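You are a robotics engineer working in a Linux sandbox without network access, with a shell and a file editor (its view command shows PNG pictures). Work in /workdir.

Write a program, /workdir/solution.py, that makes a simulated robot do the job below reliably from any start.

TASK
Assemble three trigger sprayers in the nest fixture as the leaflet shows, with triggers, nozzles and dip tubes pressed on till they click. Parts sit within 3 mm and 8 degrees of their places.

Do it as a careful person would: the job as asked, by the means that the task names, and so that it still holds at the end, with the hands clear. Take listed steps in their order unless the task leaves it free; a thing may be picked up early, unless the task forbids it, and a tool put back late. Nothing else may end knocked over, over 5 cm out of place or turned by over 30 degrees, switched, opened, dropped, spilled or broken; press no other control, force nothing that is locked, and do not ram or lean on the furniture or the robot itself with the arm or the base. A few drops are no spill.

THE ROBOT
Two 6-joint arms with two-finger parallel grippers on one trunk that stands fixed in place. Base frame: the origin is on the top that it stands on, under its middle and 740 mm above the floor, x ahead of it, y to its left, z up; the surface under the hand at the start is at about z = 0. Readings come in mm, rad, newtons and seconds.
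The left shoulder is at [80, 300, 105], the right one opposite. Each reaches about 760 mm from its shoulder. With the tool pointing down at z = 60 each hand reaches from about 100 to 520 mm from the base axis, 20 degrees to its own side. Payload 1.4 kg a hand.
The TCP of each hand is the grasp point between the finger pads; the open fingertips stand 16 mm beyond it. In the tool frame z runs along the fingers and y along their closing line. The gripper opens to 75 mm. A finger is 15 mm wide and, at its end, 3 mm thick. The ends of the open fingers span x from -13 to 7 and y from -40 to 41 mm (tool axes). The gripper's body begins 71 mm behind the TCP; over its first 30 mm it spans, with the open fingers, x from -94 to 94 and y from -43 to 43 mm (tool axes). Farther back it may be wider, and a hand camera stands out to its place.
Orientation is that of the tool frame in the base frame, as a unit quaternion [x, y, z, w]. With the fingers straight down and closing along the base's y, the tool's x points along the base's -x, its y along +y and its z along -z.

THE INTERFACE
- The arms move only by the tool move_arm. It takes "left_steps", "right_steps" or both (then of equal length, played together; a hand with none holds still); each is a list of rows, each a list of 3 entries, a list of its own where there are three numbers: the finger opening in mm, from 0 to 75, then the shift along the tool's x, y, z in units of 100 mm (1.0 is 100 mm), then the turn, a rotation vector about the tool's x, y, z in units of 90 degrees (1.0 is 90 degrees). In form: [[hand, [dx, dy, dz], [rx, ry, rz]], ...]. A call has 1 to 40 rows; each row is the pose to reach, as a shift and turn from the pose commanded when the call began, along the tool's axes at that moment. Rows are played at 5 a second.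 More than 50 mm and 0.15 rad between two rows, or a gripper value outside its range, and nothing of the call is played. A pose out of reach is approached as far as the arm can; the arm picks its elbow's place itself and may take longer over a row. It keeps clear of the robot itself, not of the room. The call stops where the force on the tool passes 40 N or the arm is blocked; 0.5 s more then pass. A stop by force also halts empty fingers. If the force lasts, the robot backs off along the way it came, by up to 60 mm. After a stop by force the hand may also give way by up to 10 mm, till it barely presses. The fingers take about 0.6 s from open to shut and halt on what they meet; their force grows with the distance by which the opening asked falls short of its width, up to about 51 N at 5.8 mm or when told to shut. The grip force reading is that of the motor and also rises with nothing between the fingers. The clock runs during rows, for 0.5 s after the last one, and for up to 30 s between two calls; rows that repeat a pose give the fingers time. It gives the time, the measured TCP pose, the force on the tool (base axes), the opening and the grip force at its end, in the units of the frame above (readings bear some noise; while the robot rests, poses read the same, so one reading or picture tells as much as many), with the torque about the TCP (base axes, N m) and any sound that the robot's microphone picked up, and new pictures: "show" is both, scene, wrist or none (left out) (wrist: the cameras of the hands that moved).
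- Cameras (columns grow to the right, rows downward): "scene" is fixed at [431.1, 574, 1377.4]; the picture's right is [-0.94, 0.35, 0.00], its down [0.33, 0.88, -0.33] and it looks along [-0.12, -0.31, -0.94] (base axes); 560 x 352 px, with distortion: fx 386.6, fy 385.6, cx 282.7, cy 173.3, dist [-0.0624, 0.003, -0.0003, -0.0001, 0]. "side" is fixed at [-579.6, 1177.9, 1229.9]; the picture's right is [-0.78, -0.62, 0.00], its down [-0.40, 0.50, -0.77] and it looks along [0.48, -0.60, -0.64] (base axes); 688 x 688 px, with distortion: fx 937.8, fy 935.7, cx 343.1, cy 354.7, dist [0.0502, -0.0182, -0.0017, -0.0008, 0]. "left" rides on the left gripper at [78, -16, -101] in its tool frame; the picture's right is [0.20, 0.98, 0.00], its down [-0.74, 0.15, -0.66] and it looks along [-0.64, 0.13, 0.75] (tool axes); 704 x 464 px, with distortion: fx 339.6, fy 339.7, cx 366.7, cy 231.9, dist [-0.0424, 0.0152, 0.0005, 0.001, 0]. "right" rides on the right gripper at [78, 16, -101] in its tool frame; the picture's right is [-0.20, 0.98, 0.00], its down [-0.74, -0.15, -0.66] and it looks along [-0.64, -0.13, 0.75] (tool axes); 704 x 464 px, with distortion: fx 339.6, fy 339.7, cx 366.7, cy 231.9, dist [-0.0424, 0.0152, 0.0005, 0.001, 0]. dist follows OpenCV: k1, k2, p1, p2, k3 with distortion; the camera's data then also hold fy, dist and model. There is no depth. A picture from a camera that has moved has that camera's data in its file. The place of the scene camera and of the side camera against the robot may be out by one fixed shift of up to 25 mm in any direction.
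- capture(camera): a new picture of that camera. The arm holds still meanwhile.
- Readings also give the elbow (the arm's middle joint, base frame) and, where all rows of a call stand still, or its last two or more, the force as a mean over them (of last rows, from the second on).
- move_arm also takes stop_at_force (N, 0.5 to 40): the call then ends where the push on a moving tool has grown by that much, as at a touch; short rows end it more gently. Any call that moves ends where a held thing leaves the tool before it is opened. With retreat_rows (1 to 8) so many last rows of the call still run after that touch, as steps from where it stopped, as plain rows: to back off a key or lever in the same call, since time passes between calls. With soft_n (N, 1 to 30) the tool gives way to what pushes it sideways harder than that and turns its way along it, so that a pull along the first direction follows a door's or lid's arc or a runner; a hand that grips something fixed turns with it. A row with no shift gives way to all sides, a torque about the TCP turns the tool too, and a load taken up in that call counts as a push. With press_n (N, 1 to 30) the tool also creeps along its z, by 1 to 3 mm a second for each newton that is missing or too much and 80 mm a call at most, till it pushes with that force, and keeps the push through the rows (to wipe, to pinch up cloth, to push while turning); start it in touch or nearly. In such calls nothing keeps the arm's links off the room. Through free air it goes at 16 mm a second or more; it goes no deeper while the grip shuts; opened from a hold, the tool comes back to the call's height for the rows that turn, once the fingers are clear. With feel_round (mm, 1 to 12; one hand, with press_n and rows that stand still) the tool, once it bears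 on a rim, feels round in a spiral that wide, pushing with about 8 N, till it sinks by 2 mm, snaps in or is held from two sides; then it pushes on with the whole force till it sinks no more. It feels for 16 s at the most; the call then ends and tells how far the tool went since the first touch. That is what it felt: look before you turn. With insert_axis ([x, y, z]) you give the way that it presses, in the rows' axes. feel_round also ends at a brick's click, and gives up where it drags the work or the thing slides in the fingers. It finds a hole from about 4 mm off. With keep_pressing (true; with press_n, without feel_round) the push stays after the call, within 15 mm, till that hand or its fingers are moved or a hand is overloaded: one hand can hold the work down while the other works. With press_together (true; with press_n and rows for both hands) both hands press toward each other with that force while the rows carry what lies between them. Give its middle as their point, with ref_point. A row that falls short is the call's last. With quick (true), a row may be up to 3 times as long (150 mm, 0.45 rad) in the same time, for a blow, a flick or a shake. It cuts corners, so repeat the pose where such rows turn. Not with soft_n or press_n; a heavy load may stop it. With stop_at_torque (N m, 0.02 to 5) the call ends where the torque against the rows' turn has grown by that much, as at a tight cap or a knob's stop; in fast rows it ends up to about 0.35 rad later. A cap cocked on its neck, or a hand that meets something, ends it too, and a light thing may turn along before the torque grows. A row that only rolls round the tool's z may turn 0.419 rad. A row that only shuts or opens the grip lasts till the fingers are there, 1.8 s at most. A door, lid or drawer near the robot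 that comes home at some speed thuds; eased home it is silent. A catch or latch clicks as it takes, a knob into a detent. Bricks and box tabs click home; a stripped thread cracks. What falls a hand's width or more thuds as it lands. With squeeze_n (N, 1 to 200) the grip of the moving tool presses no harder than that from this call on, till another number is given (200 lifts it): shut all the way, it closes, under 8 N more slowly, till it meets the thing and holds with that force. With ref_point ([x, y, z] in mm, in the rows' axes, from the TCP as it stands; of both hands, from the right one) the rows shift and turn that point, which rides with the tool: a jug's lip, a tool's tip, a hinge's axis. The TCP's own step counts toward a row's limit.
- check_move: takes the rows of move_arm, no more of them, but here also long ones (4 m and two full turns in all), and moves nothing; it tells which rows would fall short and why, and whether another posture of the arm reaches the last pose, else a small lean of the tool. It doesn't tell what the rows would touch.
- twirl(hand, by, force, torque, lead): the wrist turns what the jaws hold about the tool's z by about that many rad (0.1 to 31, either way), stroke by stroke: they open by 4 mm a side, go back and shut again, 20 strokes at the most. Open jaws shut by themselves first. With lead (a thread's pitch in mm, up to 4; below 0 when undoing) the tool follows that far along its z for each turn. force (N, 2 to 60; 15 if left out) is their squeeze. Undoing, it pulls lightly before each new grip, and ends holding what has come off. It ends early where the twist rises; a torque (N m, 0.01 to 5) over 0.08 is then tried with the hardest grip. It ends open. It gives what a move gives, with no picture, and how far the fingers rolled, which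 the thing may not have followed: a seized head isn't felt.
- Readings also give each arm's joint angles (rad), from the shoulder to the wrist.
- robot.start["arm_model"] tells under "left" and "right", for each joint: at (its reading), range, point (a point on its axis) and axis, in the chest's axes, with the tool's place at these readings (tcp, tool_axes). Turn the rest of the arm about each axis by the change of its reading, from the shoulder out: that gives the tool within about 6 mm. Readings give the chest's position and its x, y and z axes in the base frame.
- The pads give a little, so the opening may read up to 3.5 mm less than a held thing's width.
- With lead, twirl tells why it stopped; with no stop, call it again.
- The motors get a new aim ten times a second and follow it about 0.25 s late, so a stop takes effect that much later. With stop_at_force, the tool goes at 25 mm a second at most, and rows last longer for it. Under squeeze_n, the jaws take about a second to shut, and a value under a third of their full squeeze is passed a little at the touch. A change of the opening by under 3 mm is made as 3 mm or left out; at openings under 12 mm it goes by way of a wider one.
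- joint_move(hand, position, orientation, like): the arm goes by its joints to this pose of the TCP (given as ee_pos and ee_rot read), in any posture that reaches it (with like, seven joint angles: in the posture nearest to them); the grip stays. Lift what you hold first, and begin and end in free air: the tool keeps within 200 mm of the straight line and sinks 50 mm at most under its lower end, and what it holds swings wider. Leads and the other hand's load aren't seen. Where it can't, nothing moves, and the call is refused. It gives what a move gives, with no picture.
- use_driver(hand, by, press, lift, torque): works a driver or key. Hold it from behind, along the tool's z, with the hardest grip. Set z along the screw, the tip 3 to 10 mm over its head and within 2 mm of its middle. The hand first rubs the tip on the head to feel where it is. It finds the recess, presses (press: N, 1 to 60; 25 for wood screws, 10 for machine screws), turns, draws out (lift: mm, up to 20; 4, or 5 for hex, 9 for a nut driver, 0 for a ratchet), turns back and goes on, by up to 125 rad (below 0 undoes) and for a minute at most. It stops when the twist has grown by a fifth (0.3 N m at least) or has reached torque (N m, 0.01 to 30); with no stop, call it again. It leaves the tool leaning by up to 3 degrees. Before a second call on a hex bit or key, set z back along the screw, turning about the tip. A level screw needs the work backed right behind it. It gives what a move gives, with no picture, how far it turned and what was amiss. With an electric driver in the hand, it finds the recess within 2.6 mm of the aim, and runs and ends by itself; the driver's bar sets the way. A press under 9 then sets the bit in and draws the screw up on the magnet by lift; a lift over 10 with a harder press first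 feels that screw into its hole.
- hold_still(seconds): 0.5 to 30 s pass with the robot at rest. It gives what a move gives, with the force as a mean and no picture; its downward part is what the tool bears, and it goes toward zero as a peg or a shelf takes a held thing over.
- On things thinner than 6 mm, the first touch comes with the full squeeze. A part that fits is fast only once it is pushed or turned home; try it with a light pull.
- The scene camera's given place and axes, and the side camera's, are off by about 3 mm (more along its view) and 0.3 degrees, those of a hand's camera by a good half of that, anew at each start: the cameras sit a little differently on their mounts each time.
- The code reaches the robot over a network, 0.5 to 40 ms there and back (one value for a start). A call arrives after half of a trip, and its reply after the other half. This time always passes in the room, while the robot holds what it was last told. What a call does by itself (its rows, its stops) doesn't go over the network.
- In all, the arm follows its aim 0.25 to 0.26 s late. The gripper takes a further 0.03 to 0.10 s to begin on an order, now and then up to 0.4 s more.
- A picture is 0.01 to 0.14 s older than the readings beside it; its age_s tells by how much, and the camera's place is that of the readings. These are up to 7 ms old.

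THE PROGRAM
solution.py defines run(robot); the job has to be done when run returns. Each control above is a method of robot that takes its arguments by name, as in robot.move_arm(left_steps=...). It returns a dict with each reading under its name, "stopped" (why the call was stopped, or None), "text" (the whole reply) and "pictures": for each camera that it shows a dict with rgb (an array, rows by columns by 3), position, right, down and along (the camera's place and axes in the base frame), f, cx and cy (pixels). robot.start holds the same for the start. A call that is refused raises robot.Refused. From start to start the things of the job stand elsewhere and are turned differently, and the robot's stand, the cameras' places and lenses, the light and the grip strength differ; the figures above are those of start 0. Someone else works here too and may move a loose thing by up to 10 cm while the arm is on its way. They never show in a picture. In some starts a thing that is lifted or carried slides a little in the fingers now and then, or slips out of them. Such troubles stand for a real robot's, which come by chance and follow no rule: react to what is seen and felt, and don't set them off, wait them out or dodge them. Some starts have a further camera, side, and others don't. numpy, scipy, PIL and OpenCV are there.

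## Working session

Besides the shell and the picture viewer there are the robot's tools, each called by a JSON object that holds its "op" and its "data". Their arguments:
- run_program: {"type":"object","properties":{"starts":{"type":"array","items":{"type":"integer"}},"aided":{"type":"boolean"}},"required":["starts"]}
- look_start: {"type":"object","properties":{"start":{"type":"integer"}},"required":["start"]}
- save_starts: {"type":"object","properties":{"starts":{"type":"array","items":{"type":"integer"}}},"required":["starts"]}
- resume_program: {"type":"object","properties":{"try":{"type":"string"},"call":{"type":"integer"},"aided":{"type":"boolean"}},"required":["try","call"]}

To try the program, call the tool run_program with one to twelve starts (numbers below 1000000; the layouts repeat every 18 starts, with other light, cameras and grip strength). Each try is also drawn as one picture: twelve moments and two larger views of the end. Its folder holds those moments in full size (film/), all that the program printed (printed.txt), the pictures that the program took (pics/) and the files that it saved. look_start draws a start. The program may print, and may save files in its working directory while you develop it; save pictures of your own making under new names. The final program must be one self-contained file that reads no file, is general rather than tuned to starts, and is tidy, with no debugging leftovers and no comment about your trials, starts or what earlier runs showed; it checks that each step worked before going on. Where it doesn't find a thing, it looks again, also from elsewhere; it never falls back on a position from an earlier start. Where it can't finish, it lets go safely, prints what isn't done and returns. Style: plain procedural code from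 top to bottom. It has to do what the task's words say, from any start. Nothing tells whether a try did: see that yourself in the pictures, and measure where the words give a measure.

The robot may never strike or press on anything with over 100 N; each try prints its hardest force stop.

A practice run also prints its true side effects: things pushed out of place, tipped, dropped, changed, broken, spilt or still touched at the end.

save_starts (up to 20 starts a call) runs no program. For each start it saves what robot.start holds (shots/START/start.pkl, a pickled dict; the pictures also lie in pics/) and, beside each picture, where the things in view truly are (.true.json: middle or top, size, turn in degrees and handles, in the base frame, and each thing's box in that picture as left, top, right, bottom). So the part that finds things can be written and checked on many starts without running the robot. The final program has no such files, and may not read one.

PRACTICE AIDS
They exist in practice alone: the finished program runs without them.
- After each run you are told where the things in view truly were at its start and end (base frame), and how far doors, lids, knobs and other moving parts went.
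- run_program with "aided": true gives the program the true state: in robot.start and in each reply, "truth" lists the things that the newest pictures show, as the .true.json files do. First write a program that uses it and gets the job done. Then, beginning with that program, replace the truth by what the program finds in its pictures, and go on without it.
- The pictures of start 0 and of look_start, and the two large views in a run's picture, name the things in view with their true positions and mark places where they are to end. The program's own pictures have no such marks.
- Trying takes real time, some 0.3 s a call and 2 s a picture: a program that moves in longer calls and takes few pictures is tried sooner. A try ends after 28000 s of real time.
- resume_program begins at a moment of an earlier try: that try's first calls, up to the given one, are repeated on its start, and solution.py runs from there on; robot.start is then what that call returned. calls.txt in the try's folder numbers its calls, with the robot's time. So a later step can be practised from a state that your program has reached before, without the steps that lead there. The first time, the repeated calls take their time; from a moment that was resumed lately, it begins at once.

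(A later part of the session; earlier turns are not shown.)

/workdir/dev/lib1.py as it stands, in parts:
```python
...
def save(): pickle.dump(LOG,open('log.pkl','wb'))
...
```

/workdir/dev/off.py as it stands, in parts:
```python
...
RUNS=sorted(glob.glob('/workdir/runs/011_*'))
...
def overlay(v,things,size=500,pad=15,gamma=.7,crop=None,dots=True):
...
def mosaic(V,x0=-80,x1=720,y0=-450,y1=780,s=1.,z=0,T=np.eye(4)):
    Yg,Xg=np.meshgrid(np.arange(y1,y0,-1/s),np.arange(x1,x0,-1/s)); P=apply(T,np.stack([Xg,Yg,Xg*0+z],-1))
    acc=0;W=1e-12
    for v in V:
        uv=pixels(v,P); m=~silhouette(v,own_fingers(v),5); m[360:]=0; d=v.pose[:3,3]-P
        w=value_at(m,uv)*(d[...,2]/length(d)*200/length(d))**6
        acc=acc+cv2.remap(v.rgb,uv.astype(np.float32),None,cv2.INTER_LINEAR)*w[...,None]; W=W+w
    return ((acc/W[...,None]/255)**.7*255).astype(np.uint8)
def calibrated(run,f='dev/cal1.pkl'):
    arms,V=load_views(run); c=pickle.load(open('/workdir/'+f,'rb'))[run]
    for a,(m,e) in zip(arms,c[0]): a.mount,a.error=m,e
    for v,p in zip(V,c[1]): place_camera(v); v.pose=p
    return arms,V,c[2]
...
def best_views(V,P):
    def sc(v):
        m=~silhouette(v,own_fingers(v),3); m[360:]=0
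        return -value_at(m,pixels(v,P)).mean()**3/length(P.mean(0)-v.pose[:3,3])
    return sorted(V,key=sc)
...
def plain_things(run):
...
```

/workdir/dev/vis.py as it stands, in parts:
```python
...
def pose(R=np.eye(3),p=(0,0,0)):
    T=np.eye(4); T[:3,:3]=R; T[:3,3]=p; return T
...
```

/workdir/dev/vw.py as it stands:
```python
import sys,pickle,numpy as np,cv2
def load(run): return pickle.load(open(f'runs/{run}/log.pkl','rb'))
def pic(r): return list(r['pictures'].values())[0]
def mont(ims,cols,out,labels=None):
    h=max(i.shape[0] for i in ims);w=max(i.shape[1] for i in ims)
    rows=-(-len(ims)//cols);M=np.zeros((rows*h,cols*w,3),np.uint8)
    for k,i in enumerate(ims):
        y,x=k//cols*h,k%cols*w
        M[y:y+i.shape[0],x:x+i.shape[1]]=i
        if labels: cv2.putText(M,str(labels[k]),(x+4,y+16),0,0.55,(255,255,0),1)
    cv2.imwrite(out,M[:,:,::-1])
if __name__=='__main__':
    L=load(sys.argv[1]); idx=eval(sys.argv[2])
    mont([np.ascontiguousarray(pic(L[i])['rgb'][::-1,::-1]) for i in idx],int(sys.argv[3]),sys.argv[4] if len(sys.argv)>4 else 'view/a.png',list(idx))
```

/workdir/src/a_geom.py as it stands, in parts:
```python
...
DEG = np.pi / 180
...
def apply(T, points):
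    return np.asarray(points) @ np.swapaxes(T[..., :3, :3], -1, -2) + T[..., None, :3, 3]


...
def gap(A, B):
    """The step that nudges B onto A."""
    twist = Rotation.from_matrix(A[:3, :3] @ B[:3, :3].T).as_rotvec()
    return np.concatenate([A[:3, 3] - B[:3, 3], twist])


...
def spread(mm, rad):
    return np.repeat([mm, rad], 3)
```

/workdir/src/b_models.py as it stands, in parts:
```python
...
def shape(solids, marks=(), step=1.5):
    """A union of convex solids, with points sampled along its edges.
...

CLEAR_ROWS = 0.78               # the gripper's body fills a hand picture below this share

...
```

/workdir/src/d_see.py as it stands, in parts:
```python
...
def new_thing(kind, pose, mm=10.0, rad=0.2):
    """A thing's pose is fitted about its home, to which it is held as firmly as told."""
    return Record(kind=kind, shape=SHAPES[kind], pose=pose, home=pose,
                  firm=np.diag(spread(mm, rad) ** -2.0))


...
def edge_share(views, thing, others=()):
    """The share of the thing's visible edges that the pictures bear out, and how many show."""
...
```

```bash
cd /workdir && cat src/d_see.py
```

```text
# ---------------------------------------------------------------- pictures

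def new_thing(kind, pose, mm=10.0, rad=0.2):
    """A thing's pose is fitted about its home, to which it is held as firmly as told."""
    return Record(kind=kind, shape=SHAPES[kind], pose=pose, home=pose,
                  firm=np.diag(spread(mm, rad) ** -2.0))


def fingers_at(tool, width):
    return [new_thing(kind, tool @ shift(y=side * width / 2), 1e-3, 1e-5)
            for kind, side in (("finger+", 1), ("finger-", -1))]


def camera_pose(raw):
    T = shift(*raw["position"])
    T[:3, :3] = Rotation.from_matrix(
        np.transpose([raw["right"], raw["down"], raw["along"]])).as_matrix()
    return T


def colour_maps(arm, rgb):
    """How much each pixel looks like each material, judged against the table's blue."""
    logs = np.log(cv2.GaussianBlur(rgb.astype(np.float32), (0, 0), 1.1) + 8)
    red, green, blue = np.moveaxis(logs, 2, 0)
    table = (blue - red > 0.25) & (blue - green < 0.75 * (blue - red)) & (blue > 4)
    if table.mean() > 0.03:
        arm.table_colour = np.median(logs[table], 0)
    red, green, blue = np.moveaxis(logs - arm.table_colour, 2, 0)
    warm, tint = red - blue, (red + blue) / 2 - green

    def ramp(values, low, high):
        return np.clip((values - low) / (high - low), 0, 1)

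    solid = ramp(warm + 2.5 * tint, 0.08, 0.28)
    maps = {"solid": solid, "violet": ramp(tint, 0.12, 0.36), "dark": ramp(green, -0.4, -0.8),
            "pale": ramp(tint, 0.02, 0.045) * ramp(tint, 0.2, 0.12) * ramp(green - warm, -0.7, -0.5),
            "cream": solid * np.maximum(ramp(warm - 3 * tint, 0.3, 0.4) * ramp(green, -0.8, -0.5),
                                        ramp(green, 0.25, 0.45))}
    return {name: (255 * values).astype(np.uint8) for name, values in maps.items()}


def new_view(arm, raw):
    smooth = cv2.GaussianBlur(raw["rgb"].astype(np.float32), (0, 0), 0.7)
    gx = cv2.Scharr(smooth, cv2.CV_32F, 1, 0).astype(np.int16)
    gy = cv2.Scharr(smooth, cv2.CV_32F, 0, 1).astype(np.int16)
    view = Record(arm=arm, q=arm.q, width=arm.width, terms=error_terms(arm, arm.q, arm.way),
                  rgb=raw["rgb"], gx=gx, gy=gy, grain=max(np.median(length(gx[::4, ::4])), 12.0),
                  size=np.array(raw["rgb"].shape[1::-1]), centre=np.array([raw["cx"], raw["cy"]]),
                  focal=np.array([raw["f"], raw.get("fy", raw["f"])]),
                  lens=np.array(raw.get("dist", np.zeros(5)), float),
                  colours=colour_maps(arm, raw["rgb"]))
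    place_camera(view)
    view.pose = view.home
    view.clear = ~silhouette(view, own_fingers(view), 4)
    view.clear[int(CLEAR_ROWS * view.size[1]):] = False
    return view


def place_camera(view):
    """Set where the arm's model has the camera; give how that varies with the arm's errors."""
    q = view.q + view.terms @ view.arm.error
    view.home = tool_at(view.arm, q) @ view.arm.mount
    J = jacobian(view.arm, q, view.home[:3, 3])
    view.firm = np.linalg.inv(J @ J.T * 0.0012 ** 2 + np.diag(spread(0.15, 0.0005) ** 2))
    return J @ view.terms


def project(view, points):
    """Pixels of points that are given in the camera's frame."""
    z = np.maximum(points[..., Z], 1.0)
    x, y = np.clip(points[..., X] / z, -1.6, 1.6), np.clip(points[..., Y] / z, -1.6, 1.6)
    k1, k2, p1, p2, k3 = view.lens
    r = x * x + y * y
    gain = 1 + r * (k1 + r * (k2 + r * k3)) + 2 * (p1 * y + p2 * x)
    return np.stack([x * gain + p2 * r, y * gain + p1 * r], -1) * view.focal + view.centre


def pixels(view, points):
    return project(view, apply(inv(view.pose), points))


def rays(view, spots):
    K = np.diag([*view.focal, 1.0])
    K[:2, 2] = view.centre
    flat = cv2.undistortPoints(np.array(spots, float).reshape(-1, 1, 2), K, view.lens)[:, 0]
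    return unit(np.column_stack([flat, np.ones(len(flat))]))


def value_at(image, spots):
    """The image's values at the given pixels; zero outside it."""
    u, v = np.rint(spots[..., 0]).astype(int), np.rint(spots[..., 1]).astype(int)
    inside = (u >= 0) & (u < image.shape[1]) & (v >= 0) & (v < image.shape[0])
    return image[v * inside, u * inside] * inside


def silhouette(view, things, grow=0):
    mask = np.zeros(view.size[::-1], np.uint8)
    for thing in things:
        for solid in thing.shape.solids:
            points = apply(inv(view.pose) @ thing.pose, solid)
            if len(points) <= 16:
                points = np.linspace(points, points[:, None], 9).reshape(-1, 3)
            points = points[np.abs(points[:, :2]).max(1) < 1.6 * points[:, Z]]
            if len(points):
                outline = cv2.convexHull(np.rint(16 * project(view, points)).astype(np.int32))
                cv2.fillConvexPoly(mask, outline, 1, cv2.LINE_8, 4)
    return cv2.dilate(mask, None, iterations=grow) > 0


def own_fingers(view):
    return fingers_at(view.pose @ inv(view.arm.mount), view.width)


def hidden(thing, eye, points, slack):
    """Which points lie behind the thing, shrunk by slack, as seen from the eye."""
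    back = inv(thing.pose)
    eye = apply(back, [eye])[0]
    lines = apply(back, points) - eye
    out = np.zeros(len(points), bool)
    centre = thing.shape.middle - eye
    nearest = lines * np.clip(lines @ centre / (lines ** 2).sum(1), 0, 1)[:, None]
    near = np.flatnonzero(length(nearest - centre) < thing.shape.radius + 2)
    for planes in thing.shape.planes if len(near) else ():
        rate = lines[near] @ planes[:, :3].T
        rate[np.abs(rate) < 1e-9] = 1e-9
        t = -(planes[:, :3] @ eye + planes[:, 3] + slack) / rate
        out[near] |= np.where(rate < 0, t, 0).max(1) < np.where(rate > 0, t, 1).min(1).clip(max=1)
    return out


def visible_edges(view, thing, others):
    """Indices of the thing's edge samples that should show in the picture."""
    form = thing.shape
    toward = unit((inv(thing.pose) @ view.pose)[:3, 3] - form.points)
    a, b = (toward * form.n1).sum(1), (toward * form.n2).sum(1)
    index = np.flatnonzero((a * b < 0) | (form.sharp & (np.minimum(a, b) > 0.12)))
    spots = pixels(view, apply(thing.pose, form.points[index]))
    index = index[((spots > 3) & (spots < view.size * [1, CLEAR_ROWS] - 4)).all(1)]
    for other in [thing] + [o for o in others if o is not thing]:
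        if len(index):
            points = apply(thing.pose, form.points[index])
            index = index[~hidden(other, view.pose[:3, 3], points, 0.15)]
    return index


def find_edges(view, thing, others, reach):
    """The picture's strongest edges within reach pixels of each visible edge sample.

    A wide search goes by the outline of the thing's colour alone, which is never ambiguous.
    """
    form = thing.shape
    index = visible_edges(view, thing, others)
    wide = reach > 3.5 and not thing.kind.startswith("finger")
    if wide and len(index):
        eye = view.pose[:3, 3]
        beside = apply(thing.pose, form.points[index] + 0.8 * (form.n1 + form.n2)[index])
        behind = beside + 300 * unit(beside - eye)
        alike = [o for o in [thing, *others] if o.kind in VIOLET or thing.kind not in VIOLET]
        index = index[~np.any([hidden(o, eye, behind, 0) for o in alike], 0)]
    if len(index) < 10:
        return None
    spots = pixels(view, apply(thing.pose, form.points[index]))
    ahead = pixels(view, apply(thing.pose, (form.points + form.along)[index])) - spots
    along = unit(ahead)
    across = along[:, ::-1] * [-1, 1]
    offsets = np.arange(-reach - 0.5, reach + 0.6, 0.5)
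    probe = (spots[:, None] + offsets[:, None] * across[:, None]).astype(np.float32)
    if wide:
        outward = pixels(view, apply(thing.pose, (form.points + form.n1 + form.n2)[index])) - spots
        outward = (across * np.sign((across * outward).sum(1, keepdims=True)))[:, None]
        colour = view.colours["violet" if thing.kind in VIOLET else "solid"]
        power = sum(share * cv2.remap(colour, (probe + far * outward).astype(np.float32), None,
                                      cv2.INTER_LINEAR, borderMode=cv2.BORDER_REPLICATE)
                    for far, share in ((-2, 1.0), (-0.7, 1.0), (0.7, -1.0), (2, -1.0), (4, -0.5)))
        power, skew, grain = np.maximum(power, 0), 0, 35
    else:
        gx, gy = (cv2.remap(g, probe, None, cv2.INTER_CUBIC) for g in (view.gx, view.gy))
        rise = gx * across[:, 0, None, None] + gy * across[:, 1, None, None]
        skew = length(gx * along[:, 0, None, None] + gy * along[:, 1, None, None])[:, 1:-1]
        power, grain = length(rise) * (rise.sum(2) * form.shade[index, None] >= 0), view.grain
    left, mid, right = power[:, :-2], power[:, 1:-1], power[:, 2:]
    peaks = np.where((mid >= left) & (mid > right) & (skew < 0.5 * mid), mid, 0)
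    offsets = offsets[1:-1] + 0.25 * (left - right) / np.minimum(left - 2 * mid + right, -1e-6)
    best = np.argsort(-peaks, 1)[:, :3]
    peaks, offsets = np.take_along_axis(peaks, best, 1), np.take_along_axis(offsets, best, 1)
    peaks = peaks * (peaks > np.maximum(2.2 * grain, 0.3 * peaks[:, :1]))
    span = np.minimum(length(ahead) / 3, 1)
    return Record(view=view, thing=thing, index=index, spots=spots, across=across, span=span,
                  offsets=np.where(peaks > 0, offsets, 1e3),
                  weights=span[:, None] * peaks ** 2 / (peaks ** 2 + (7 * grain) ** 2))


def edge_misses(found):
    """For each sample: pixels to the nearest edge, its weight, and the slope in space."""
    view = found.view
    points = apply(found.thing.pose, found.thing.shape.points[found.index])
    seen = apply(inv(view.pose), points)
    misses = ((project(view, seen) - found.spots) * found.across).sum(1)[:, None] - found.offsets
    pick = np.arange(len(points)), np.abs(misses).argmin(1)
    flat = found.across * view.focal / seen[:, Z:]
    slope = np.column_stack([flat, -(flat * seen[:, :2]).sum(1) / seen[:, Z]])
    return misses[pick], found.weights[pick], slope @ view.pose[:3, :3].T, points


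def in_sight(view, thing):
    x, y, z = apply(inv(view.pose) @ thing.pose, [thing.shape.middle])[0]
    size = thing.shape.radius
    return (abs(x) < 1.2 * z + 1.6 * size and -0.8 * z - 1.3 * size < y < 0.45 * z + 1.1 * size
            and length([x, y, z]) < 500 + size)


def all_edges(views, things, others, reach):
    found = []
    for view in views:
        around = list({id(t): t for t in [*things, *others] if in_sight(view, t)}.values())
        around += own_fingers(view)
        found += [find_edges(view, t, around, reach) for t in things if in_sight(view, t)]
    return [f for f in found if f]


def adjust(views, things, reaches, others=(), arms=()):
    """Fit the poses of cameras and things to the pictures, and the errors of the given arms."""
    nodes = [*views, *things]
    slot = {id(node): np.arange(6) + 6 * k for k, node in enumerate(nodes)}
    count = len(ERROR_MEAN)
    slot.update({id(arm): np.arange(count) + 6 * len(nodes) + count * k
                 for k, arm in enumerate(arms)})
    size = 6 * len(nodes) + count * len(arms)
    for reach in reaches:
        edges = all_edges(views, things, others, reach)
        for scale in (reach / 2, reach / 3, reach / 4):
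            terms = [(slot[id(arm)], np.diag(1 / ERROR_SPREAD),
                      (arm.error - ERROR_MEAN) / ERROR_SPREAD) for arm in arms]
            for k, node in enumerate(nodes):
                columns, J = slot[id(node)], np.eye(6)
                if k < len(views) and id(node.arm) in slot:
                    columns = np.concatenate([columns, slot[id(node.arm)]])
                    J = np.hstack([J, -place_camera(node)])
                root = np.linalg.cholesky(node.firm).T
                terms.append((columns, root @ J, root @ gap(node.pose, node.home)))
            for found in edges:
                miss, weight, slope, points = edge_misses(found)
                root = np.sqrt(weight) / (1 + (miss / scale) ** 2) / max(scale, 0.7)
                J = np.hstack([slope, np.cross(points - found.thing.pose[:3, 3], slope),
                               -slope, -np.cross(points - found.view.pose[:3, 3], slope)])
                terms.append((np.concatenate([slot[id(found.thing)], slot[id(found.view)]]),
                              J * root[:, None], miss * root))
            H, b = np.zeros((size, size)), np.zeros(size)
            for columns, J, miss in terms:
                H[np.ix_(columns, columns)] += J.T @ J
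                b[columns] += J.T @ miss
            step = -np.linalg.solve(H, b)
            for node in nodes:
                node.pose = nudge(node.pose, step[slot[id(node)]])
            for arm in arms:
                arm.error = arm.error + step[slot[id(arm)]]


def edge_share(views, thing, others=()):
    """The share of the thing's visible edges that the pictures bear out, and how many show."""
    hits = total = 0.0
    for found in all_edges(views, [thing], others, 1.5):
        hits += found.span @ (np.abs(found.offsets).min(1) < 0.9)
        total += found.span.sum()
    return hits / max(total, 1e-9), total


# ---------------------------------------------------------------- calibration

def fit_mount(arm, views):
    """Find how the camera sits on the hand from the outlines of its own fingers."""
    given = arm.mount
    firm = np.diag(spread(4, 0.003) ** -2.0)
    for reach in (14, 9, 5, 3, 2):
        edges = []
        for view in views:
            local = Record(**{**vars(view), "pose": arm.mount})
            fingers = fingers_at(np.eye(4), view.width)
            edges += [find_edges(local, finger, fingers, reach) for finger in fingers]
        for scale in (reach / 2, reach / 3, reach / 4):
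            H, b = firm.copy(), firm @ gap(arm.mount, given)
            for found in filter(None, edges):
                found.view.pose = arm.mount
                miss, weight, slope, points = edge_misses(found)
                weight = weight / (1 + (miss / scale) ** 2) ** 2 / (2 * scale) ** 2
                J = -np.hstack([slope, np.cross(points - arm.mount[:3, 3], slope)])
                H += J.T @ (J * weight[:, None])
                b += J.T @ (miss * weight)
            arm.mount = nudge(arm.mount, -np.linalg.solve(H, b))


def rough_calibration(arm, views):
    """Find the joint offsets at which the lines of sight to matched features meet."""
    sift = cv2.SIFT_create(900, contrastThreshold=0.015)
    features = []
    for view in views:
        clear = cv2.erode(view.clear.astype(np.uint8), None, iterations=6)
        keys, looks = sift.detectAndCompute(view.rgb, clear)
        features.append((rays(view, [k.pt for k in keys]), looks) if len(keys) > 8 else None)
    pairs = []
    for i, j in zip(*np.triu_indices(len(views), 1)):
        if features[i] and features[j]:
            matches = cv2.BFMatcher().knnMatch(features[i][1], features[j][1], 2)
            matches = [m for m, second in matches if m.distance < 0.75 * second.distance]
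            pairs += [(i, j, *features[i][0][m.queryIdx], *features[j][0][m.trainIdx],
                       min(1, 20 / len(matches))) for m in matches]
    if len(pairs) < 40:
        return False
    pairs = np.array(pairs)

    def misses(error):
        cameras = tool_at(arm, [v.q + v.terms @ error for v in views]) @ arm.mount
        A, B = cameras[pairs[:, 0].astype(int)], cameras[pairs[:, 1].astype(int)]
        a = np.einsum("nij,nj->ni", A[:, :3, :3], pairs[:, 2:5])
        b = np.einsum("nij,nj->ni", B[:, :3, :3], pairs[:, 5:8])
        base = unit((B - A)[:, :3, 3])
        return (np.cross(a, base) * b).sum(1) / np.hypot(
            length(np.cross(a, base)), length(np.cross(b, base)) + 1e-6)

    nudges = 1e-5 * np.eye(len(ERROR_MEAN))[1:6]
    for scale in np.geomspace(0.06, 0.002, 24):
        miss = misses(arm.error)
        J = np.transpose([misses(arm.error + d) - miss for d in nudges]) / 1e-5
        weight = pairs[:, 8] / (1 + (miss / scale) ** 2) ** 2 / (2 * scale) ** 2
        firm = ERROR_SPREAD[1:6] ** -2.0
        arm.error[1:6] -= np.linalg.solve(J.T @ (J * weight[:, None]) + np.diag(firm),
                                          J.T @ (miss * weight) + firm * arm.error[1:6])
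    for view in views:
        place_camera(view)
        view.pose = view.home
    return np.mean(np.abs(miss) < 0.005) > 0.25
```

```bash
cd /workdir && cat dev/off.py dev/mstat.py dev/exp.py dev/mock.py
```

```text
"""offline helpers around src/*"""
import sys,glob,pickle,time,os; sys.path.insert(0,'/workdir/dev')
for f in sorted(glob.glob('/workdir/src/*.py')): exec(compile(open(f).read(),f,'exec'))
from vw import mont
from mock import truth
np.set_printoptions(linewidth=200,suppress=True,precision=2)
RUNS=sorted(glob.glob('/workdir/runs/011_*'))
def nominal(s):
    T=shift(77.6,-16*s,-101.5); T[:3,:3]=Rotation.from_matrix(np.array([[.2*s,.98,0],[-.74,.15*s,-.66],[-.64,.13*s,.75]]).T).as_matrix(); return nudge(T,[0,0,0,0,0,-.0035*s])
def load_views(run):
    L=pickle.load(open(run+'/log.pkl','rb'))
    arms={n:Record(name=n,side=s,error=ERROR_MEAN.copy(),mount=nominal(s),trim=np.eye(4)) for n,s in(('left',1),('right',-1))}; V=[]
    for r in L:
        a=arms[r['h']]; a.q,a.way,a.width=r['q'],r['way'],r['w']; V.append(new_view(a,r['raw']))
    return list(arms.values()),V
def overlay(v,things,size=500,pad=15,gamma=.7,crop=None,dots=True):
    U=[pixels(v,apply(t.pose,t.shape.points[visible_edges(v,t,list(things)+own_fingers(v))])) for t in things]
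    A=np.array([[0,0],v.size]) if crop is None else pixels(v,np.vstack([apply(t.pose,t.shape.corners) for t in crop])).clip(0,v.size)
    if crop is None: pad=0
    lo,hi=A.min(0)-pad,A.max(0)+pad; s=size/(hi-lo).max()
    im=cv2.warpAffine(v.rgb,np.array([[-s,0,s*hi[0]],[0,-s,s*hi[1]]]),tuple(((hi-lo)*s).astype(int).tolist()),flags=cv2.INTER_CUBIC)
    im=((im/255.)**gamma*255).astype(np.uint8)
    if dots:
      for k,u in enumerate(U):
        for x,y in (hi-u)*s: cv2.circle(im,(int(x*16),int(y*16)),8,[(255,0,0),(0,255,0),(255,255,0),(255,0,255)][k%4],-1,cv2.LINE_AA,4)
    return im
def mosaic(V,x0=-80,x1=720,y0=-450,y1=780,s=1.,z=0,T=np.eye(4)):
    Yg,Xg=np.meshgrid(np.arange(y1,y0,-1/s),np.arange(x1,x0,-1/s)); P=apply(T,np.stack([Xg,Yg,Xg*0+z],-1))
    acc=0;W=1e-12
    for v in V:
        uv=pixels(v,P); m=~silhouette(v,own_fingers(v),5); m[360:]=0; d=v.pose[:3,3]-P
        w=value_at(m,uv)*(d[...,2]/length(d)*200/length(d))**6
        acc=acc+cv2.remap(v.rgb,uv.astype(np.float32),None,cv2.INTER_LINEAR)*w[...,None]; W=W+w
    return ((acc/W[...,None]/255)**.7*255).astype(np.uint8)
def calibrated(run,f='dev/cal1.pkl'):
    arms,V=load_views(run); c=pickle.load(open('/workdir/'+f,'rb'))[run]
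    for a,(m,e) in zip(arms,c[0]): a.mount,a.error=m,e
    for v,p in zip(V,c[1]): place_camera(v); v.pose=p
    return arms,V,c[2]
def ticks(im,x0,x1,y0,y1,s):
    im=im.copy()
    for x in range(int(x0)//20*20+20,int(x1),20): cv2.putText(im,'-%d'%x,(0,int((x1-x)*s)+4),0,0.35,(255,255,0),1)
    for y in range(int(y0)//20*20+20,int(y1),20): cv2.putText(im,'|%d'%y,(int((y1-y)*s)-1,10),0,0.35,(255,255,0),1)
    return im
def best_views(V,P):
    def sc(v):
        m=~silhouette(v,own_fingers(v),3); m[360:]=0
        return -value_at(m,pixels(v,P)).mean()**3/length(P.mean(0)-v.pose[:3,3])
    return sorted(V,key=sc)
from scipy.spatial import cKDTree
def param_step(kind,build,th,scenes,reach,fixed=(),prior=.3):
    """scenes: list of (views, things of this kind, others)"""
    keys=[k for k in th if k not in fixed]; S=SHAPES[kind]
    def d(k):
        P=build(**{**th,k:th[k]+1e-4}).points; D=(P[cKDTree(P).query(S.points)[1]]-S.points)/1e-4; D[length(D)>300]=0; return D
    dP=np.stack([d(k) for k in keys],2); n=len(keys); HH=np.eye(n)*prior; bb=np.zeros(n)
    for V,T,O in scenes:
        nodes=V+T; sl={id(x):n+6*i+np.arange(6) for i,x in enumerate(nodes)}; H=np.zeros((n+6*len(nodes),)*2); b=np.zeros(len(H))
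        for x in nodes: c=sl[id(x)]; H[np.ix_(c,c)]+=x.firm; b[c]+=x.firm@gap(x.pose,x.home)
        for f in all_edges(V,T,O,reach):
            m,w,g,P=edge_misses(f); w=w/(1+(m/(reach/2.5))**2)**2
            J=np.hstack([np.einsum('ni,nik->nk',g@f.thing.pose[:3,:3],dP[f.index]),g,np.cross(P-f.thing.pose[:3,3],g),-g,-np.cross(P-f.view.pose[:3,3],g)]); c=np.r_[np.arange(n),sl[id(f.thing)],sl[id(f.view)]]
            H[np.ix_(c,c)]+=J.T@(J*w[:,None]); b[c]+=J.T@(m*w)
        K=np.linalg.solve(H[n:,n:],H[n:,:n]); HH+=H[:n,:n]-H[:n,n:]@K; bb+=b[:n]-K.T@b[n:]
    for k,v in zip(keys,-np.linalg.solve(HH,bb)): th[k]=round(float(th[k]+v),3)
    SHAPES[kind]=build(**th)
    for V,T,O in scenes:
        for t in T: t.shape=SHAPES[kind]
MID=dict(body=[-10.5,0,35.1],trigger=[-14.7,0,13],nozzle=[0,0,8],piston=[0,0,10],tube=[-54.3,0,0])
def true_pose(t):
    k=t['name'].split()[-1]; R=turn(Z,(t['yaw']+90)*DEG)@turn(Y,0 if k=='tube' else -t['tilt']*DEG)
    return k,shift(*t['centre'])@R@shift(*-np.array(MID[k]))
def true_things(run):
    T={}
    for t in truth(int(run.split('start')[-1]))+sum([r['truth'] or [] for r in pickle.load(open(run+'/log.pkl','rb'))],[]): T[t['name'],tuple(t['centre'])]=t
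    return [t for t in T.values() if t['name']!='leaflet']
def plain_things(run):
    out=[]
    for t in true_things(run):
        k,T=true_pose(t)
        if k=='tube' or t['tilt'] in(0,27,33):
            if k!='tube': low=apply(T,SHAPES[k].corners)[:,2].min(); T=shift(z=(8 if low>5 else 0)-low)@T
            out.append(new_thing(k,T,.3,.01)); out[-1].firm[2,2]=100
    return out
exec(open('dev/off.py').read())
def btray(x,y,top,pitch,dx): return shape([box(-x,x,-y,y,0,top)]+[np.array(s)+[dx,0,0] for s in pockets(pitch,top)],step=3)
def rack(x,y,top,a,b,t,w,h): return shape([box(-x,x,-y,y,0,top)]+[box(u-t,u+t,v-w,v+w,top,h) for u in(a,b) for v in(-48,0,48)],step=3)
def ptray(x,y,top,p,a,ar,ah,b,bw,bh,c,ct,cw,ch,d,dw,dh):
    S=[box(-x,x,-y,y,0,top)]
    for v in(-p,0,p): S+=[ring(a,v,top,ar)+ring(a,v,ah,ar),square(b,v,bw,top)+square(b,v,bw,bh),box(c-ct,c+ct,v-cw,v+cw,top,ch),square(d,v,dw,top)+square(d,v,dw,dh)]
    return shape(S,step=3)
def leaflet(x0,x1,y,t,f): return shape([rect(x0,x0+t,-y,y,f)+rect(x1,x1+t,-y,y,265),box(x0,96,-y,y,0,f)],step=5)
def foot(r,h): return shape([ring(0,0,0,r,count=48)+ring(0,0,h,r,count=48)],step=3)
def basep(x,y,h): return shape([box(-x,x,-y,y,0,h)],step=3)
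B=dict(btray=btray,rack=rack,ptray=ptray,leaflet=leaflet,foot=foot,basep=basep)
TH=dict(btray=dict(x=44,y=101,top=4,pitch=66,dx=0),rack=dict(x=56,y=74,top=4,a=37,b=-31,t=3,w=8,h=21),
 ptray=dict(x=78,y=94,top=8,p=60,a=57,ar=3.2,ah=13,b=13,bw=4.5,bh=15,c=-4,ct=1,cw=6,ch=16,d=-55,dw=8,dh=12.5),leaflet=dict(x0=-96,x1=45,y=210,t=2,f=2),foot=dict(r=50,h=33),basep=dict(x=36,y=100,h=1.5))
if os.path.exists('dev/th_stat.pkl'): TH=pickle.load(open('dev/th_stat.pkl','rb'))
for k in B: SHAPES[k]=B[k](**TH[k])
def flat(k,T): t=new_thing(k,T); t.firm=np.diag(np.array([20,20,.01,1e-4,1e-4,.05])**-2.); return t
SC=[]
cal=pickle.load(open('dev/cal0.pkl','rb')); out={}
for run in [RUNS[i] for i in eval(sys.argv[1])]:
    arms,V=load_views(run); lf=[t for t in truth(int(run[-3:])) if t['name']=='leaflet'][0]
    for a,(m,e) in zip(arms,cal[run]): a.mount,a.error=m,e
    for v in V: place_camera(v); v.pose=v.home
    tu=min([t['centre'] for t in truth(int(run[-3:])) if 'tube' in t['name']],key=lambda c:c[1]); F=shift(tu[0]+142,tu[1]-187)
    T=[flat('fixture',F),flat('btray',F@shift(-11,289)),flat('rack',F@shift(-152,234)),flat('ptray',F@shift(-104,-273)),flat('leaflet',shift(*lf['centre'][:2])@turn(Z,(lf['yaw']+90)*DEG)),flat('foot',shift(0,0)),flat('basep',shift(60,300)),flat('basep',shift(60,-300))]
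    P=plain_things(run)
    for p in P:
        if p.kind not in('nozzle','piston'): p.firm=np.diag(spread(3,.03)**-2.)
    T+=P; adjust(V,T,(20,14,10,7,5),arms=arms); SC.append((arms,V,T)); out[run]=SC[-1]
for reach in eval(sys.argv[2]):
    for arms,V,T in SC: adjust(V,T,(reach,),arms=arms)
    if len(sys.argv)>3:
      for k in B: param_step(k,B[k],TH[k],[(V,[t for t in T if t.kind==k],T) for a,V,T in SC],reach,['t'] if k=='leaflet' else [])
for k in B: print(k,{a:round(b,1) for a,b in TH[k].items()})
pickle.dump(TH,open('dev/th_stat.pkl','wb'))
for arms,V,T in SC:
    print(T[0].pose[:2,3],*[(gap(inv(T[0].pose)@t.pose,np.eye(4))*[1,1,1,1,1,1/DEG])[[0,1,5]] for t in T[1:4]],*[t.pose[:2,3] for t in T[5:8]],np.array([edge_share(V,t,T)[0] for t in T[:8]]))
for k in MID: 
    D=np.array([np.r_[(inv(t.home)@t.pose)[:3,3],edge_share(V,t,T)[0]] for a,V,T in SC for t in T if t.kind==k]); print(k,D.mean(0),D.std(0))
pickle.dump({r:([(a.mount,a.error) for a in arms],[v.pose for v in V],[(t.kind,t.pose) for t in T]) for r,(arms,V,T) in out.items()},open('dev/cal3.pkl','wb'))
E=np.array([a.error for arms,V,T in SC for a in arms])/DEG
print(E.mean(0).reshape(-1,6)); print(E.std(0).reshape(-1,6))
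print([np.sqrt(np.mean([gap(v.pose,v.home)**2 for v in V if v.arm is a],0))*spread(1,1/DEG) for arms,V,T in SC[:3] for a in arms])
import pickle
DOWN=turn(Y,np.pi)
def new_arm(name,side,start):
    raw=start['pictures'][name]; C=shift(*raw['position']); C[:3,:3]=Rotation.from_matrix(np.array([raw['right'],raw['down'],raw['along']]).T).as_matrix()
    a=Record(name=name,side=side,error=ERROR_MEAN*0,way=np.zeros(6),bias=np.zeros(6),trim=np.eye(4),opening=75.)
    take_readings(a,start); a.aim=tool_at(a,a.q); a.mount=inv(a.aim)@C
    return a
def run(robot):
    job=Record(robot=robot,clicks=0); arms=[new_arm('left',1,robot.start),new_arm('right',-1,robot.start)]; LOG=[]
    T=robot.start['truth']; leaf=[t for t in T if t['name']=='leaflet'][0]
    L=inv(shift(*leaf['centre'][:2])@turn(Z,(leaf['yaw']+90)*DEG))
    PTS=np.array(box(-94,8,-62,62,-60,-100)+rect(-6,6,-41,41,16)+box(-94,8,-45,45,-160,-260)+box(70,100,-30,30,-95,-120),float)
    def free(Ts):
        W=apply(Ts,PTS); A=apply(L@Ts,PTS)
        return ~((W[...,2]<92)|((A[...,0]>-135+.5*W[...,2])&(abs(A[...,1])<245))|(length(W[...,:2])<85)).any(-1)
    def park(a): return joints_for(a,shift(60,300*a.side)@turn(Z,a.side*.6)@shift(230,0,170)@turn(Y,-15*DEG)@DOWN)
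    rng=np.random.default_rng(int(abs(robot.start['left_ee_pos'][0])*10))
    for a in arms: follow(job,a,[park(a)],rest=0)
    for a in arms:
        N=3000; U=lambda lo,hi:rng.uniform(lo,hi,N)
        Ts=shift(60,300*a.side)@turn(Z,U(-100,100)*DEG)@shift(U(190,620),0,U(110,150))@turn(Z,U(-110,110)*DEG)@turn(Y,-U(-20,30)*DEG)@turn(X,U(-20,20)*DEG)@DOWN
        Q=joints_for(a,Ts); C=Ts@a.mount
        ok=(leeway(Q)>.06)&free(Ts)&(length(C[:,:2,3]-[60,300*a.side])>120)&(Ts[:,1,3]*a.side>-60); Q=Q[ok]; C=C[ok]
        G=np.array([(x,y,10) for x in range(-30,640,25) for y in (range(0,740,25) if a.side>0 else range(-420,180,25))],float)
        V=apply(inv(C),G); u,v=V[...,0]/V[...,2],V[...,1]/V[...,2]
        W=((V[...,2]>0)&(abs(u)<.95)&(v>-.62)&(v<-.17+.7*np.maximum(0,abs(u)-.3)))*np.minimum(1,(260/length(V))**2)
        need=np.ones(len(G)); pick=[]
        for k in range(18 if a.side>0 else 14):
            i=np.argmax(W@need); pick.append(i); need*=1-.6*W[i]; W[length((C-C[i])[:,:3,3])<50]=0
        for n,i in enumerate(sorted(pick,key=lambda i:Q[i,0])):
            route=[Q[i]]
            if not free(tool_at(a,np.linspace(a.q,Q[i],20))[1:]).all():
                route=[np.r_[a.q[0],park(a)[1:5],a.q[5]],np.r_[Q[i,0],park(a)[1:5],Q[i,5]],Q[i]]
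            a.opening=[75,45,15,15][n%4]
            ok=follow(job,a,route,rest=3)
            if not ok: print('cut',a.name,Q[i])
            r=robot.capture(camera=a.name); LOG.append(dict(h=a.name,q=a.q,goal=Q[i],bias=a.bias.copy(),way=a.way,w=a.width,raw=r['pictures'][a.name],truth=r.get('truth')))
        follow(job,a,[np.r_[a.q[0],park(a)[1:]],park(a)],rest=0)
    pickle.dump(LOG,open('log.pkl','wb'))
import sys,pickle,json,glob,runpy,os; sys.path.insert(0,'/workdir/dev')
from kin import *
def truth(s):
    T={}
    for f in glob.glob(f'/workdir/shots/{s%18}/pics/*.true.json'):
        for t in json.load(open(f))['things']: T[(t['name'],tuple(t['centre']))]=t
    return list(T.values())
class Mock:
    class Refused(Exception): pass
    def __init__(s,n):
        s.start=pickle.load(open(f'/workdir/shots/{n}/start.pkl','rb')); s.start['truth']=truth(n); s.st=dict(s.start,text='',stopped=None); s.n=0; s.pics=0
        s.T={h:(np.array(s.start[h+'_ee_pos']),Rot.from_quat(s.start[h+'_ee_rot']).as_matrix()) for h in SIDE}
    def move_arm(s,**kw):
        s.n+=1
        for h in SIDE:
            rows=kw.get(h+'_steps')
            if not rows: continue
            assert len(rows)<=40
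            p0,R0=s.T[h]; pp,RR=p0,R0
            for w,d,r in rows:
                p=p0+R0@np.array(d)*100; R=R0@Rot.from_rotvec(np.array(r)*np.pi/2).as_matrix()
                assert np.linalg.norm(p-pp)<50 and Rot.from_matrix(RR.T@R).magnitude()<0.15 and margin(h,p,R)>0,(p,ik(h,p,R))
                pp,RR=p,R
            s.T[h]=p,R; s.st[h+'_ee_pos']=p.tolist(); s.st[h+'_ee_rot']=Rot.from_matrix(R).as_quat().tolist(); s.st[h+'_width']=w; s.st[h+'_joint angles']=np.insert(ik(h,p,R),2,0).tolist()
        return dict(s.st)
    def hold_still(s,**k): return dict(s.st)
    def capture(s,camera): s.pics+=1; return dict(pictures={camera:s.start['pictures'][camera]})
if __name__=='__main__':
    os.chdir('/tmp')
    for n in sys.argv[1:]:
        m=Mock(int(n)); runpy.run_path('/workdir/solution.py')['run'](m); print(n,'calls',m.n,'pics',m.pics)
```

```bash
cd /workdir && python3 - <<'E'
s=open('src/b_models.py').read()
s=s.replace('CLEAR_ROWS = 0.78','VIOLET = ("trigger", "nozzle")\nCLEAR_ROWS = 0.78')
open('src/b_models.py','w').write(s)
s=open('dev/off.py').read()
s=s.replace("trim=np.eye(4))","trim=np.eye(4),table_colour=np.log([88,113,143]))")
open('dev/off.py','w').write(s)
E
time python3 dev/mstat.py "0,1,3,5,6" "5,4,4,3,3,2,2,2" fit
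```

```text
btray {'x': 44.0, 'y': 103.6, 'top': 3.8, 'pitch': 67.4, 'dx': 1.6}
rack {'x': 57.4, 'y': 73.9, 'top': 3.8, 'a': 35.0, 'b': -34.0, 't': 2.7, 'w': 7.8, 'h': 19.8}
ptray {'x': 84.1, 'y': 99.9, 'top': 4.8, 'p': 62.4, 'a': 57.1, 'ar': 3.0, 'ah': 9.5, 'b': 12.4, 'bw': 4.4, 'bh': 13.0, 'c': -4.4, 'ct': 1.7, 'cw': 6.7, 'ch': 13.1, 'd': -57.3, 'dw': 7.6, 'dh': 10.1}
leaflet {'x0': -89.9, 'x1': 63.1, 'y': 209.9, 't': 2, 'f': 3.3}
foot {'r': 50.0, 'h': 39.0}
basep {'x': 35.7, 'y': 99.7, 'h': 0.1}
[417.02 204.65] [-10.4  288.58  -0.4 ] [-150.9   236.18   -0.48] [ -96.13 -275.28    0.23] [-5.53 -4.3 ] [ 47.97 301.91] [  61.24 -303.46] [0.77 0.54 0.52 0.54 0.66 0.5  0.67 0.7 ]
[377.55 149.29] [-11.52 289.89   0.11] [-152.01  233.45    0.16] [ -96.92 -274.49   -0.04] [ 1.37 -0.3 ] [ 60.91 297.99] [  59.92 -300.17] [0.78 0.59 0.67 0.56 0.7  0.48 0.66 0.76]
[428.88  99.19] [-11.17 287.37  -0.05] [-150.65  231.46    0.18] [ -95.9  -274.53    0.15] [1.02 0.7 ] [ 63.85 302.82] [  59.98 -300.92] [0.74 0.62 0.52 0.52 0.66 0.46 0.48 0.59]
[429.37 149.29] [-11.27 288.14  -0.05] [-150.83  234.12   -0.21] [ -95.67 -274.81    0.45] [ 0.54 -1.69] [ 62.22 299.94] [  64.86 -306.72] [0.78 0.61 0.68 0.45 0.69 0.39 0.55 0.61]
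[429.2   92.96] [-11.17 287.79  -0.14] [-151.63  233.6    -0.01] [ -96.63 -273.5     0.12] [ 1.17 -2.73] [ 65.29 296.3 ] [  57.16 -304.35] [0.73 0.52 0.55 0.48 0.66 0.33 0.68 0.7 ]
body [-0.25 -0.62 -1.88  0.6 ] [3.08 7.27 1.22 0.04]
trigger [ 1.18 -1.08 -2.08  0.75] [2.96 3.56 2.64 0.05]
nozzle [ 0.09  0.45 -0.16  0.54] [0.93 1.1  0.18 0.22]
piston [-0.08  0.12 -0.02  0.27] [0.23 0.57 0.05 0.17]
tube [-0.81 -2.28 -1.04  0.62] [6.44 3.45 0.54 0.07]
[[ 0.29 -0.36 -0.33 -0.49  0.32 -0.97]
 [ 0.    0.05  0.13  0.82  0.09 -0.  ]
 [-0.05  0.01 -0.16  0.13 -0.12 -0.01]
 [-0.12 -0.02  0.01 -0.05 -0.1  -0.05]]
[[0.93 0.52 0.69 1.24 1.45 2.85]
 [0.   0.05 0.06 0.34 0.24 0.  ]
 [0.21 0.12 0.36 0.14 0.15 0.09]
 [0.04 0.05 0.04 0.03 0.06 0.05]]
[array([0.6 , 0.68, 0.82, 0.19, 0.24, 0.12]), array([0.52, 0.27, 0.47, 0.14, 0.1 , 0.14]), array([0.64, 0.71, 0.59, 0.17, 0.12, 0.12]), array([0.54, 0.52, 0.87, 0.24, 0.24, 0.1 ]), array([0.47, 0.57, 0.54, 0.17, 0.14, 0.18]), array([0.36, 0.51, 0.4 , 0.15, 0.12, 0.06])]
real	1m53.320s
user	1m51.613s
sys	0m1.296s
```

View /workdir/start0/pics/000_side.png

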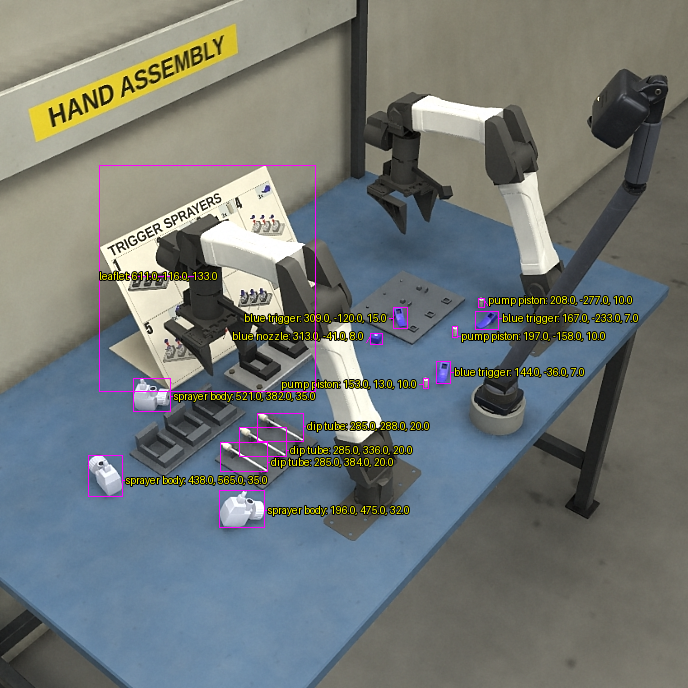

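```bash
cd /workdir && rm -f view/*.png; cat dev/vw.py; cat > dev/t.py <<'E'
exec(open('dev/off.py').read())
src=open('dev/mstat.py').read().split('def flat')[0].split('\n',1)[1]; exec(src)
run=RUNS[int(sys.argv[1])]
arms,V,T=calibrated(run,'dev/cal3.pkl'); T=[new_thing(k,p) for k,p in T]
from PIL import Image
Image.fromarray(mosaic(V,s=1.2)).save('view/a.png')
for t in T: print(t.kind,t.pose[:3,3],np.array(edge_share(V,t,T)))
for t in plain_things(run): print(t.kind,t.pose[:3,3])
for v in V: print(v.arm.name,gap(v.pose,v.home)*spread(1,1/DEG))
p=T[3]
ims=[overlay(v,T,700,crop=[p]) for v in best_views(V,apply(p.pose,p.shape.corners))[:4]]
mont(ims,2,'view/b.png')
E
python3 dev/t.py 3
```

```text
import sys,pickle,numpy as np,cv2
def load(run): return pickle.load(open(f'runs/{run}/log.pkl','rb'))
def pic(r): return list(r['pictures'].values())[0]
def mont(ims,cols,out,labels=None):
    h=max(i.shape[0] for i in ims);w=max(i.shape[1] for i in ims)
    rows=-(-len(ims)//cols);M=np.zeros((rows*h,cols*w,3),np.uint8)
    for k,i in enumerate(ims):
        y,x=k//cols*h,k%cols*w
        M[y:y+i.shape[0],x:x+i.shape[1]]=i
        if labels: cv2.putText(M,str(labels[k]),(x+4,y+16),0,0.55,(255,255,0),1)
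    cv2.imwrite(out,M[:,:,::-1])
if __name__=='__main__':
    L=load(sys.argv[1]); idx=eval(sys.argv[2])
    mont([np.ascontiguousarray(pic(L[i])['rgb'][::-1,::-1]) for i in idx],int(sys.argv[3]),sys.argv[4] if len(sys.argv)>4 else 'view/a.png',list(idx))
fixture [428.88  99.19   0.01] [    0.74 12157.46]
btray [419.26 386.62   0.  ] [   0.62 6449.26]
rack [279.48 331.46   0.  ] [   0.52 2099.09]
ptray [ 331.51 -174.81    0.  ] [   0.52 3007.48]
leaflet [617.72  39.69  -0.01] [   0.66 4222.97]
foot [ 1.02  0.7  -0.  ] [  0.46 875.14]
basep [ 63.85 302.82   0.  ] [   0.48 1190.04]
basep [  59.98 -300.92    0.  ] [  0.59 513.75]
body [315.54 199.42  -1.71] [   0.58 2877.28]
piston [ 170.74 -336.37   -0.04] [  0.67 118.19]
body [174.15  52.8   -1.21] [   0.53 2949.32]
piston [261.21 151.03  -0.01] [  0.31 336.72]
body [313.56  87.55  -1.89] [   0.63 2886.34]
piston [ 534.9  -239.76   -0.08] [  0.47 200.7 ]
trigger [ 496.27 -285.07    3.79] [  0.8  464.78]
nozzle [325.48   8.01  -0.  ] [  0.35 466.51]
tube [341.98 380.14  19.52] [  0.62 460.63]
trigger [ 124.75 -197.28    4.38] [  0.76 436.42]
nozzle [ 324.14 -194.87    7.95] [  0.7  281.11]
tube [341.64 333.3   19.56] [  0.56 564.74]
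nozzle [ 308.31 -111.47    7.75] [  0.64 450.72]
tube [341.3 286.3  19.6] [  0.57 674.76]
body [312.98 199.6    0.  ]
piston [ 170. -336.    0.]
body [171.3   51.87   0.  ]
piston [260. 151.   0.]
body [311.   88.5   0. ]
piston [ 535. -239.    0.]
trigger [ 495.63 -283.91    4.54]
nozzle [325.   8.   0.]
tube [339.3 384.   20. ]
trigger [ 124.14 -197.11    4.54]
nozzle [ 323. -194.    8.]
tube [339.3 336.   20. ]
nozzle [ 307. -110.    8.]
tube [339.3 288.   20. ]
left [ 0.17 -0.44 -0.42 -0.23 -0.15 -0.19]
left [-0.31 -0.16 -0.01 -0.04  0.1  -0.04]
left [-0.23  0.14  0.27  0.02  0.03 -0.03]
left [-0.9   0.11 -0.3  -0.12 -0.04  0.21]
left [-0.43 -0.24 -0.05 -0.37 -0.09  0.13]
left [-0.13 -0.06 -0.52 -0.04  0.12 -0.11]
left [ 1.14 -0.61 -1.26 -0.17 -0.04 -0.14]
left [ 0. -0.  0. -0. -0.  0.]
left [ 0.19 -1.3  -1.07 -0.2   0.13 -0.15]
left [-0.37  0.25  0.29 -0.11 -0.06 -0.06]
left [ 0.08  0.21  0.1  -0.01 -0.09  0.06]
left [ 0.06  0.69  0.65  0.11 -0.13  0.13]
left [ 0.28 -0.13  0.22  0.13 -0.2   0.01]
left [ 0.41 -0.17  0.09 -0.21 -0.17  0.08]
left [ 0.13 -0.6   1.08 -0.22 -0.32  0.12]
left [-0.36 -0.08  0.35  0.2  -0.1  -0.14]
left [-0.63 -0.62 -0.23  0.05 -0.23 -0.32]
left [ 0.72  1.1  -0.04  0.19 -0.12  0.45]
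right [ 0.46  0.23 -0.06  0.12 -0.16 -0.11]
right [ 0.46  0.34  0.25  0.11 -0.23  0.09]
right [-0.36  0.08  0.68  0.12 -0.2  -0.08]
right [ 0.03  0.86  0.18  0.22 -0.05  0.08]
right [-0.58  0.44  0.41  0.06 -0.05 -0.08]
right [-0.01 -0.62  0.22 -0.03 -0.09 -0.03]
right [-0.53 -0.14  0.15  0.01 -0.05 -0.1 ]
right [-0.03 -0.4  -0.31 -0.08  0.08  0.02]
right [ 0.25 -0.25 -0.1  -0.13 -0.2   0.  ]
right [ 0.17 -0.78  0.15 -0.13 -0.14  0.01]
right [ 0.36  0.44 -0.34 -0.24  0.03 -0.04]
right [ 0.17 -0.24  0.67  0.06 -0.   -0.07]
right [-0.17  0.84 -0.51 -0.35 -0.09  0.03]
right [ 0.58  0.43 -0.64 -0.1  -0.09 -0.06]
```

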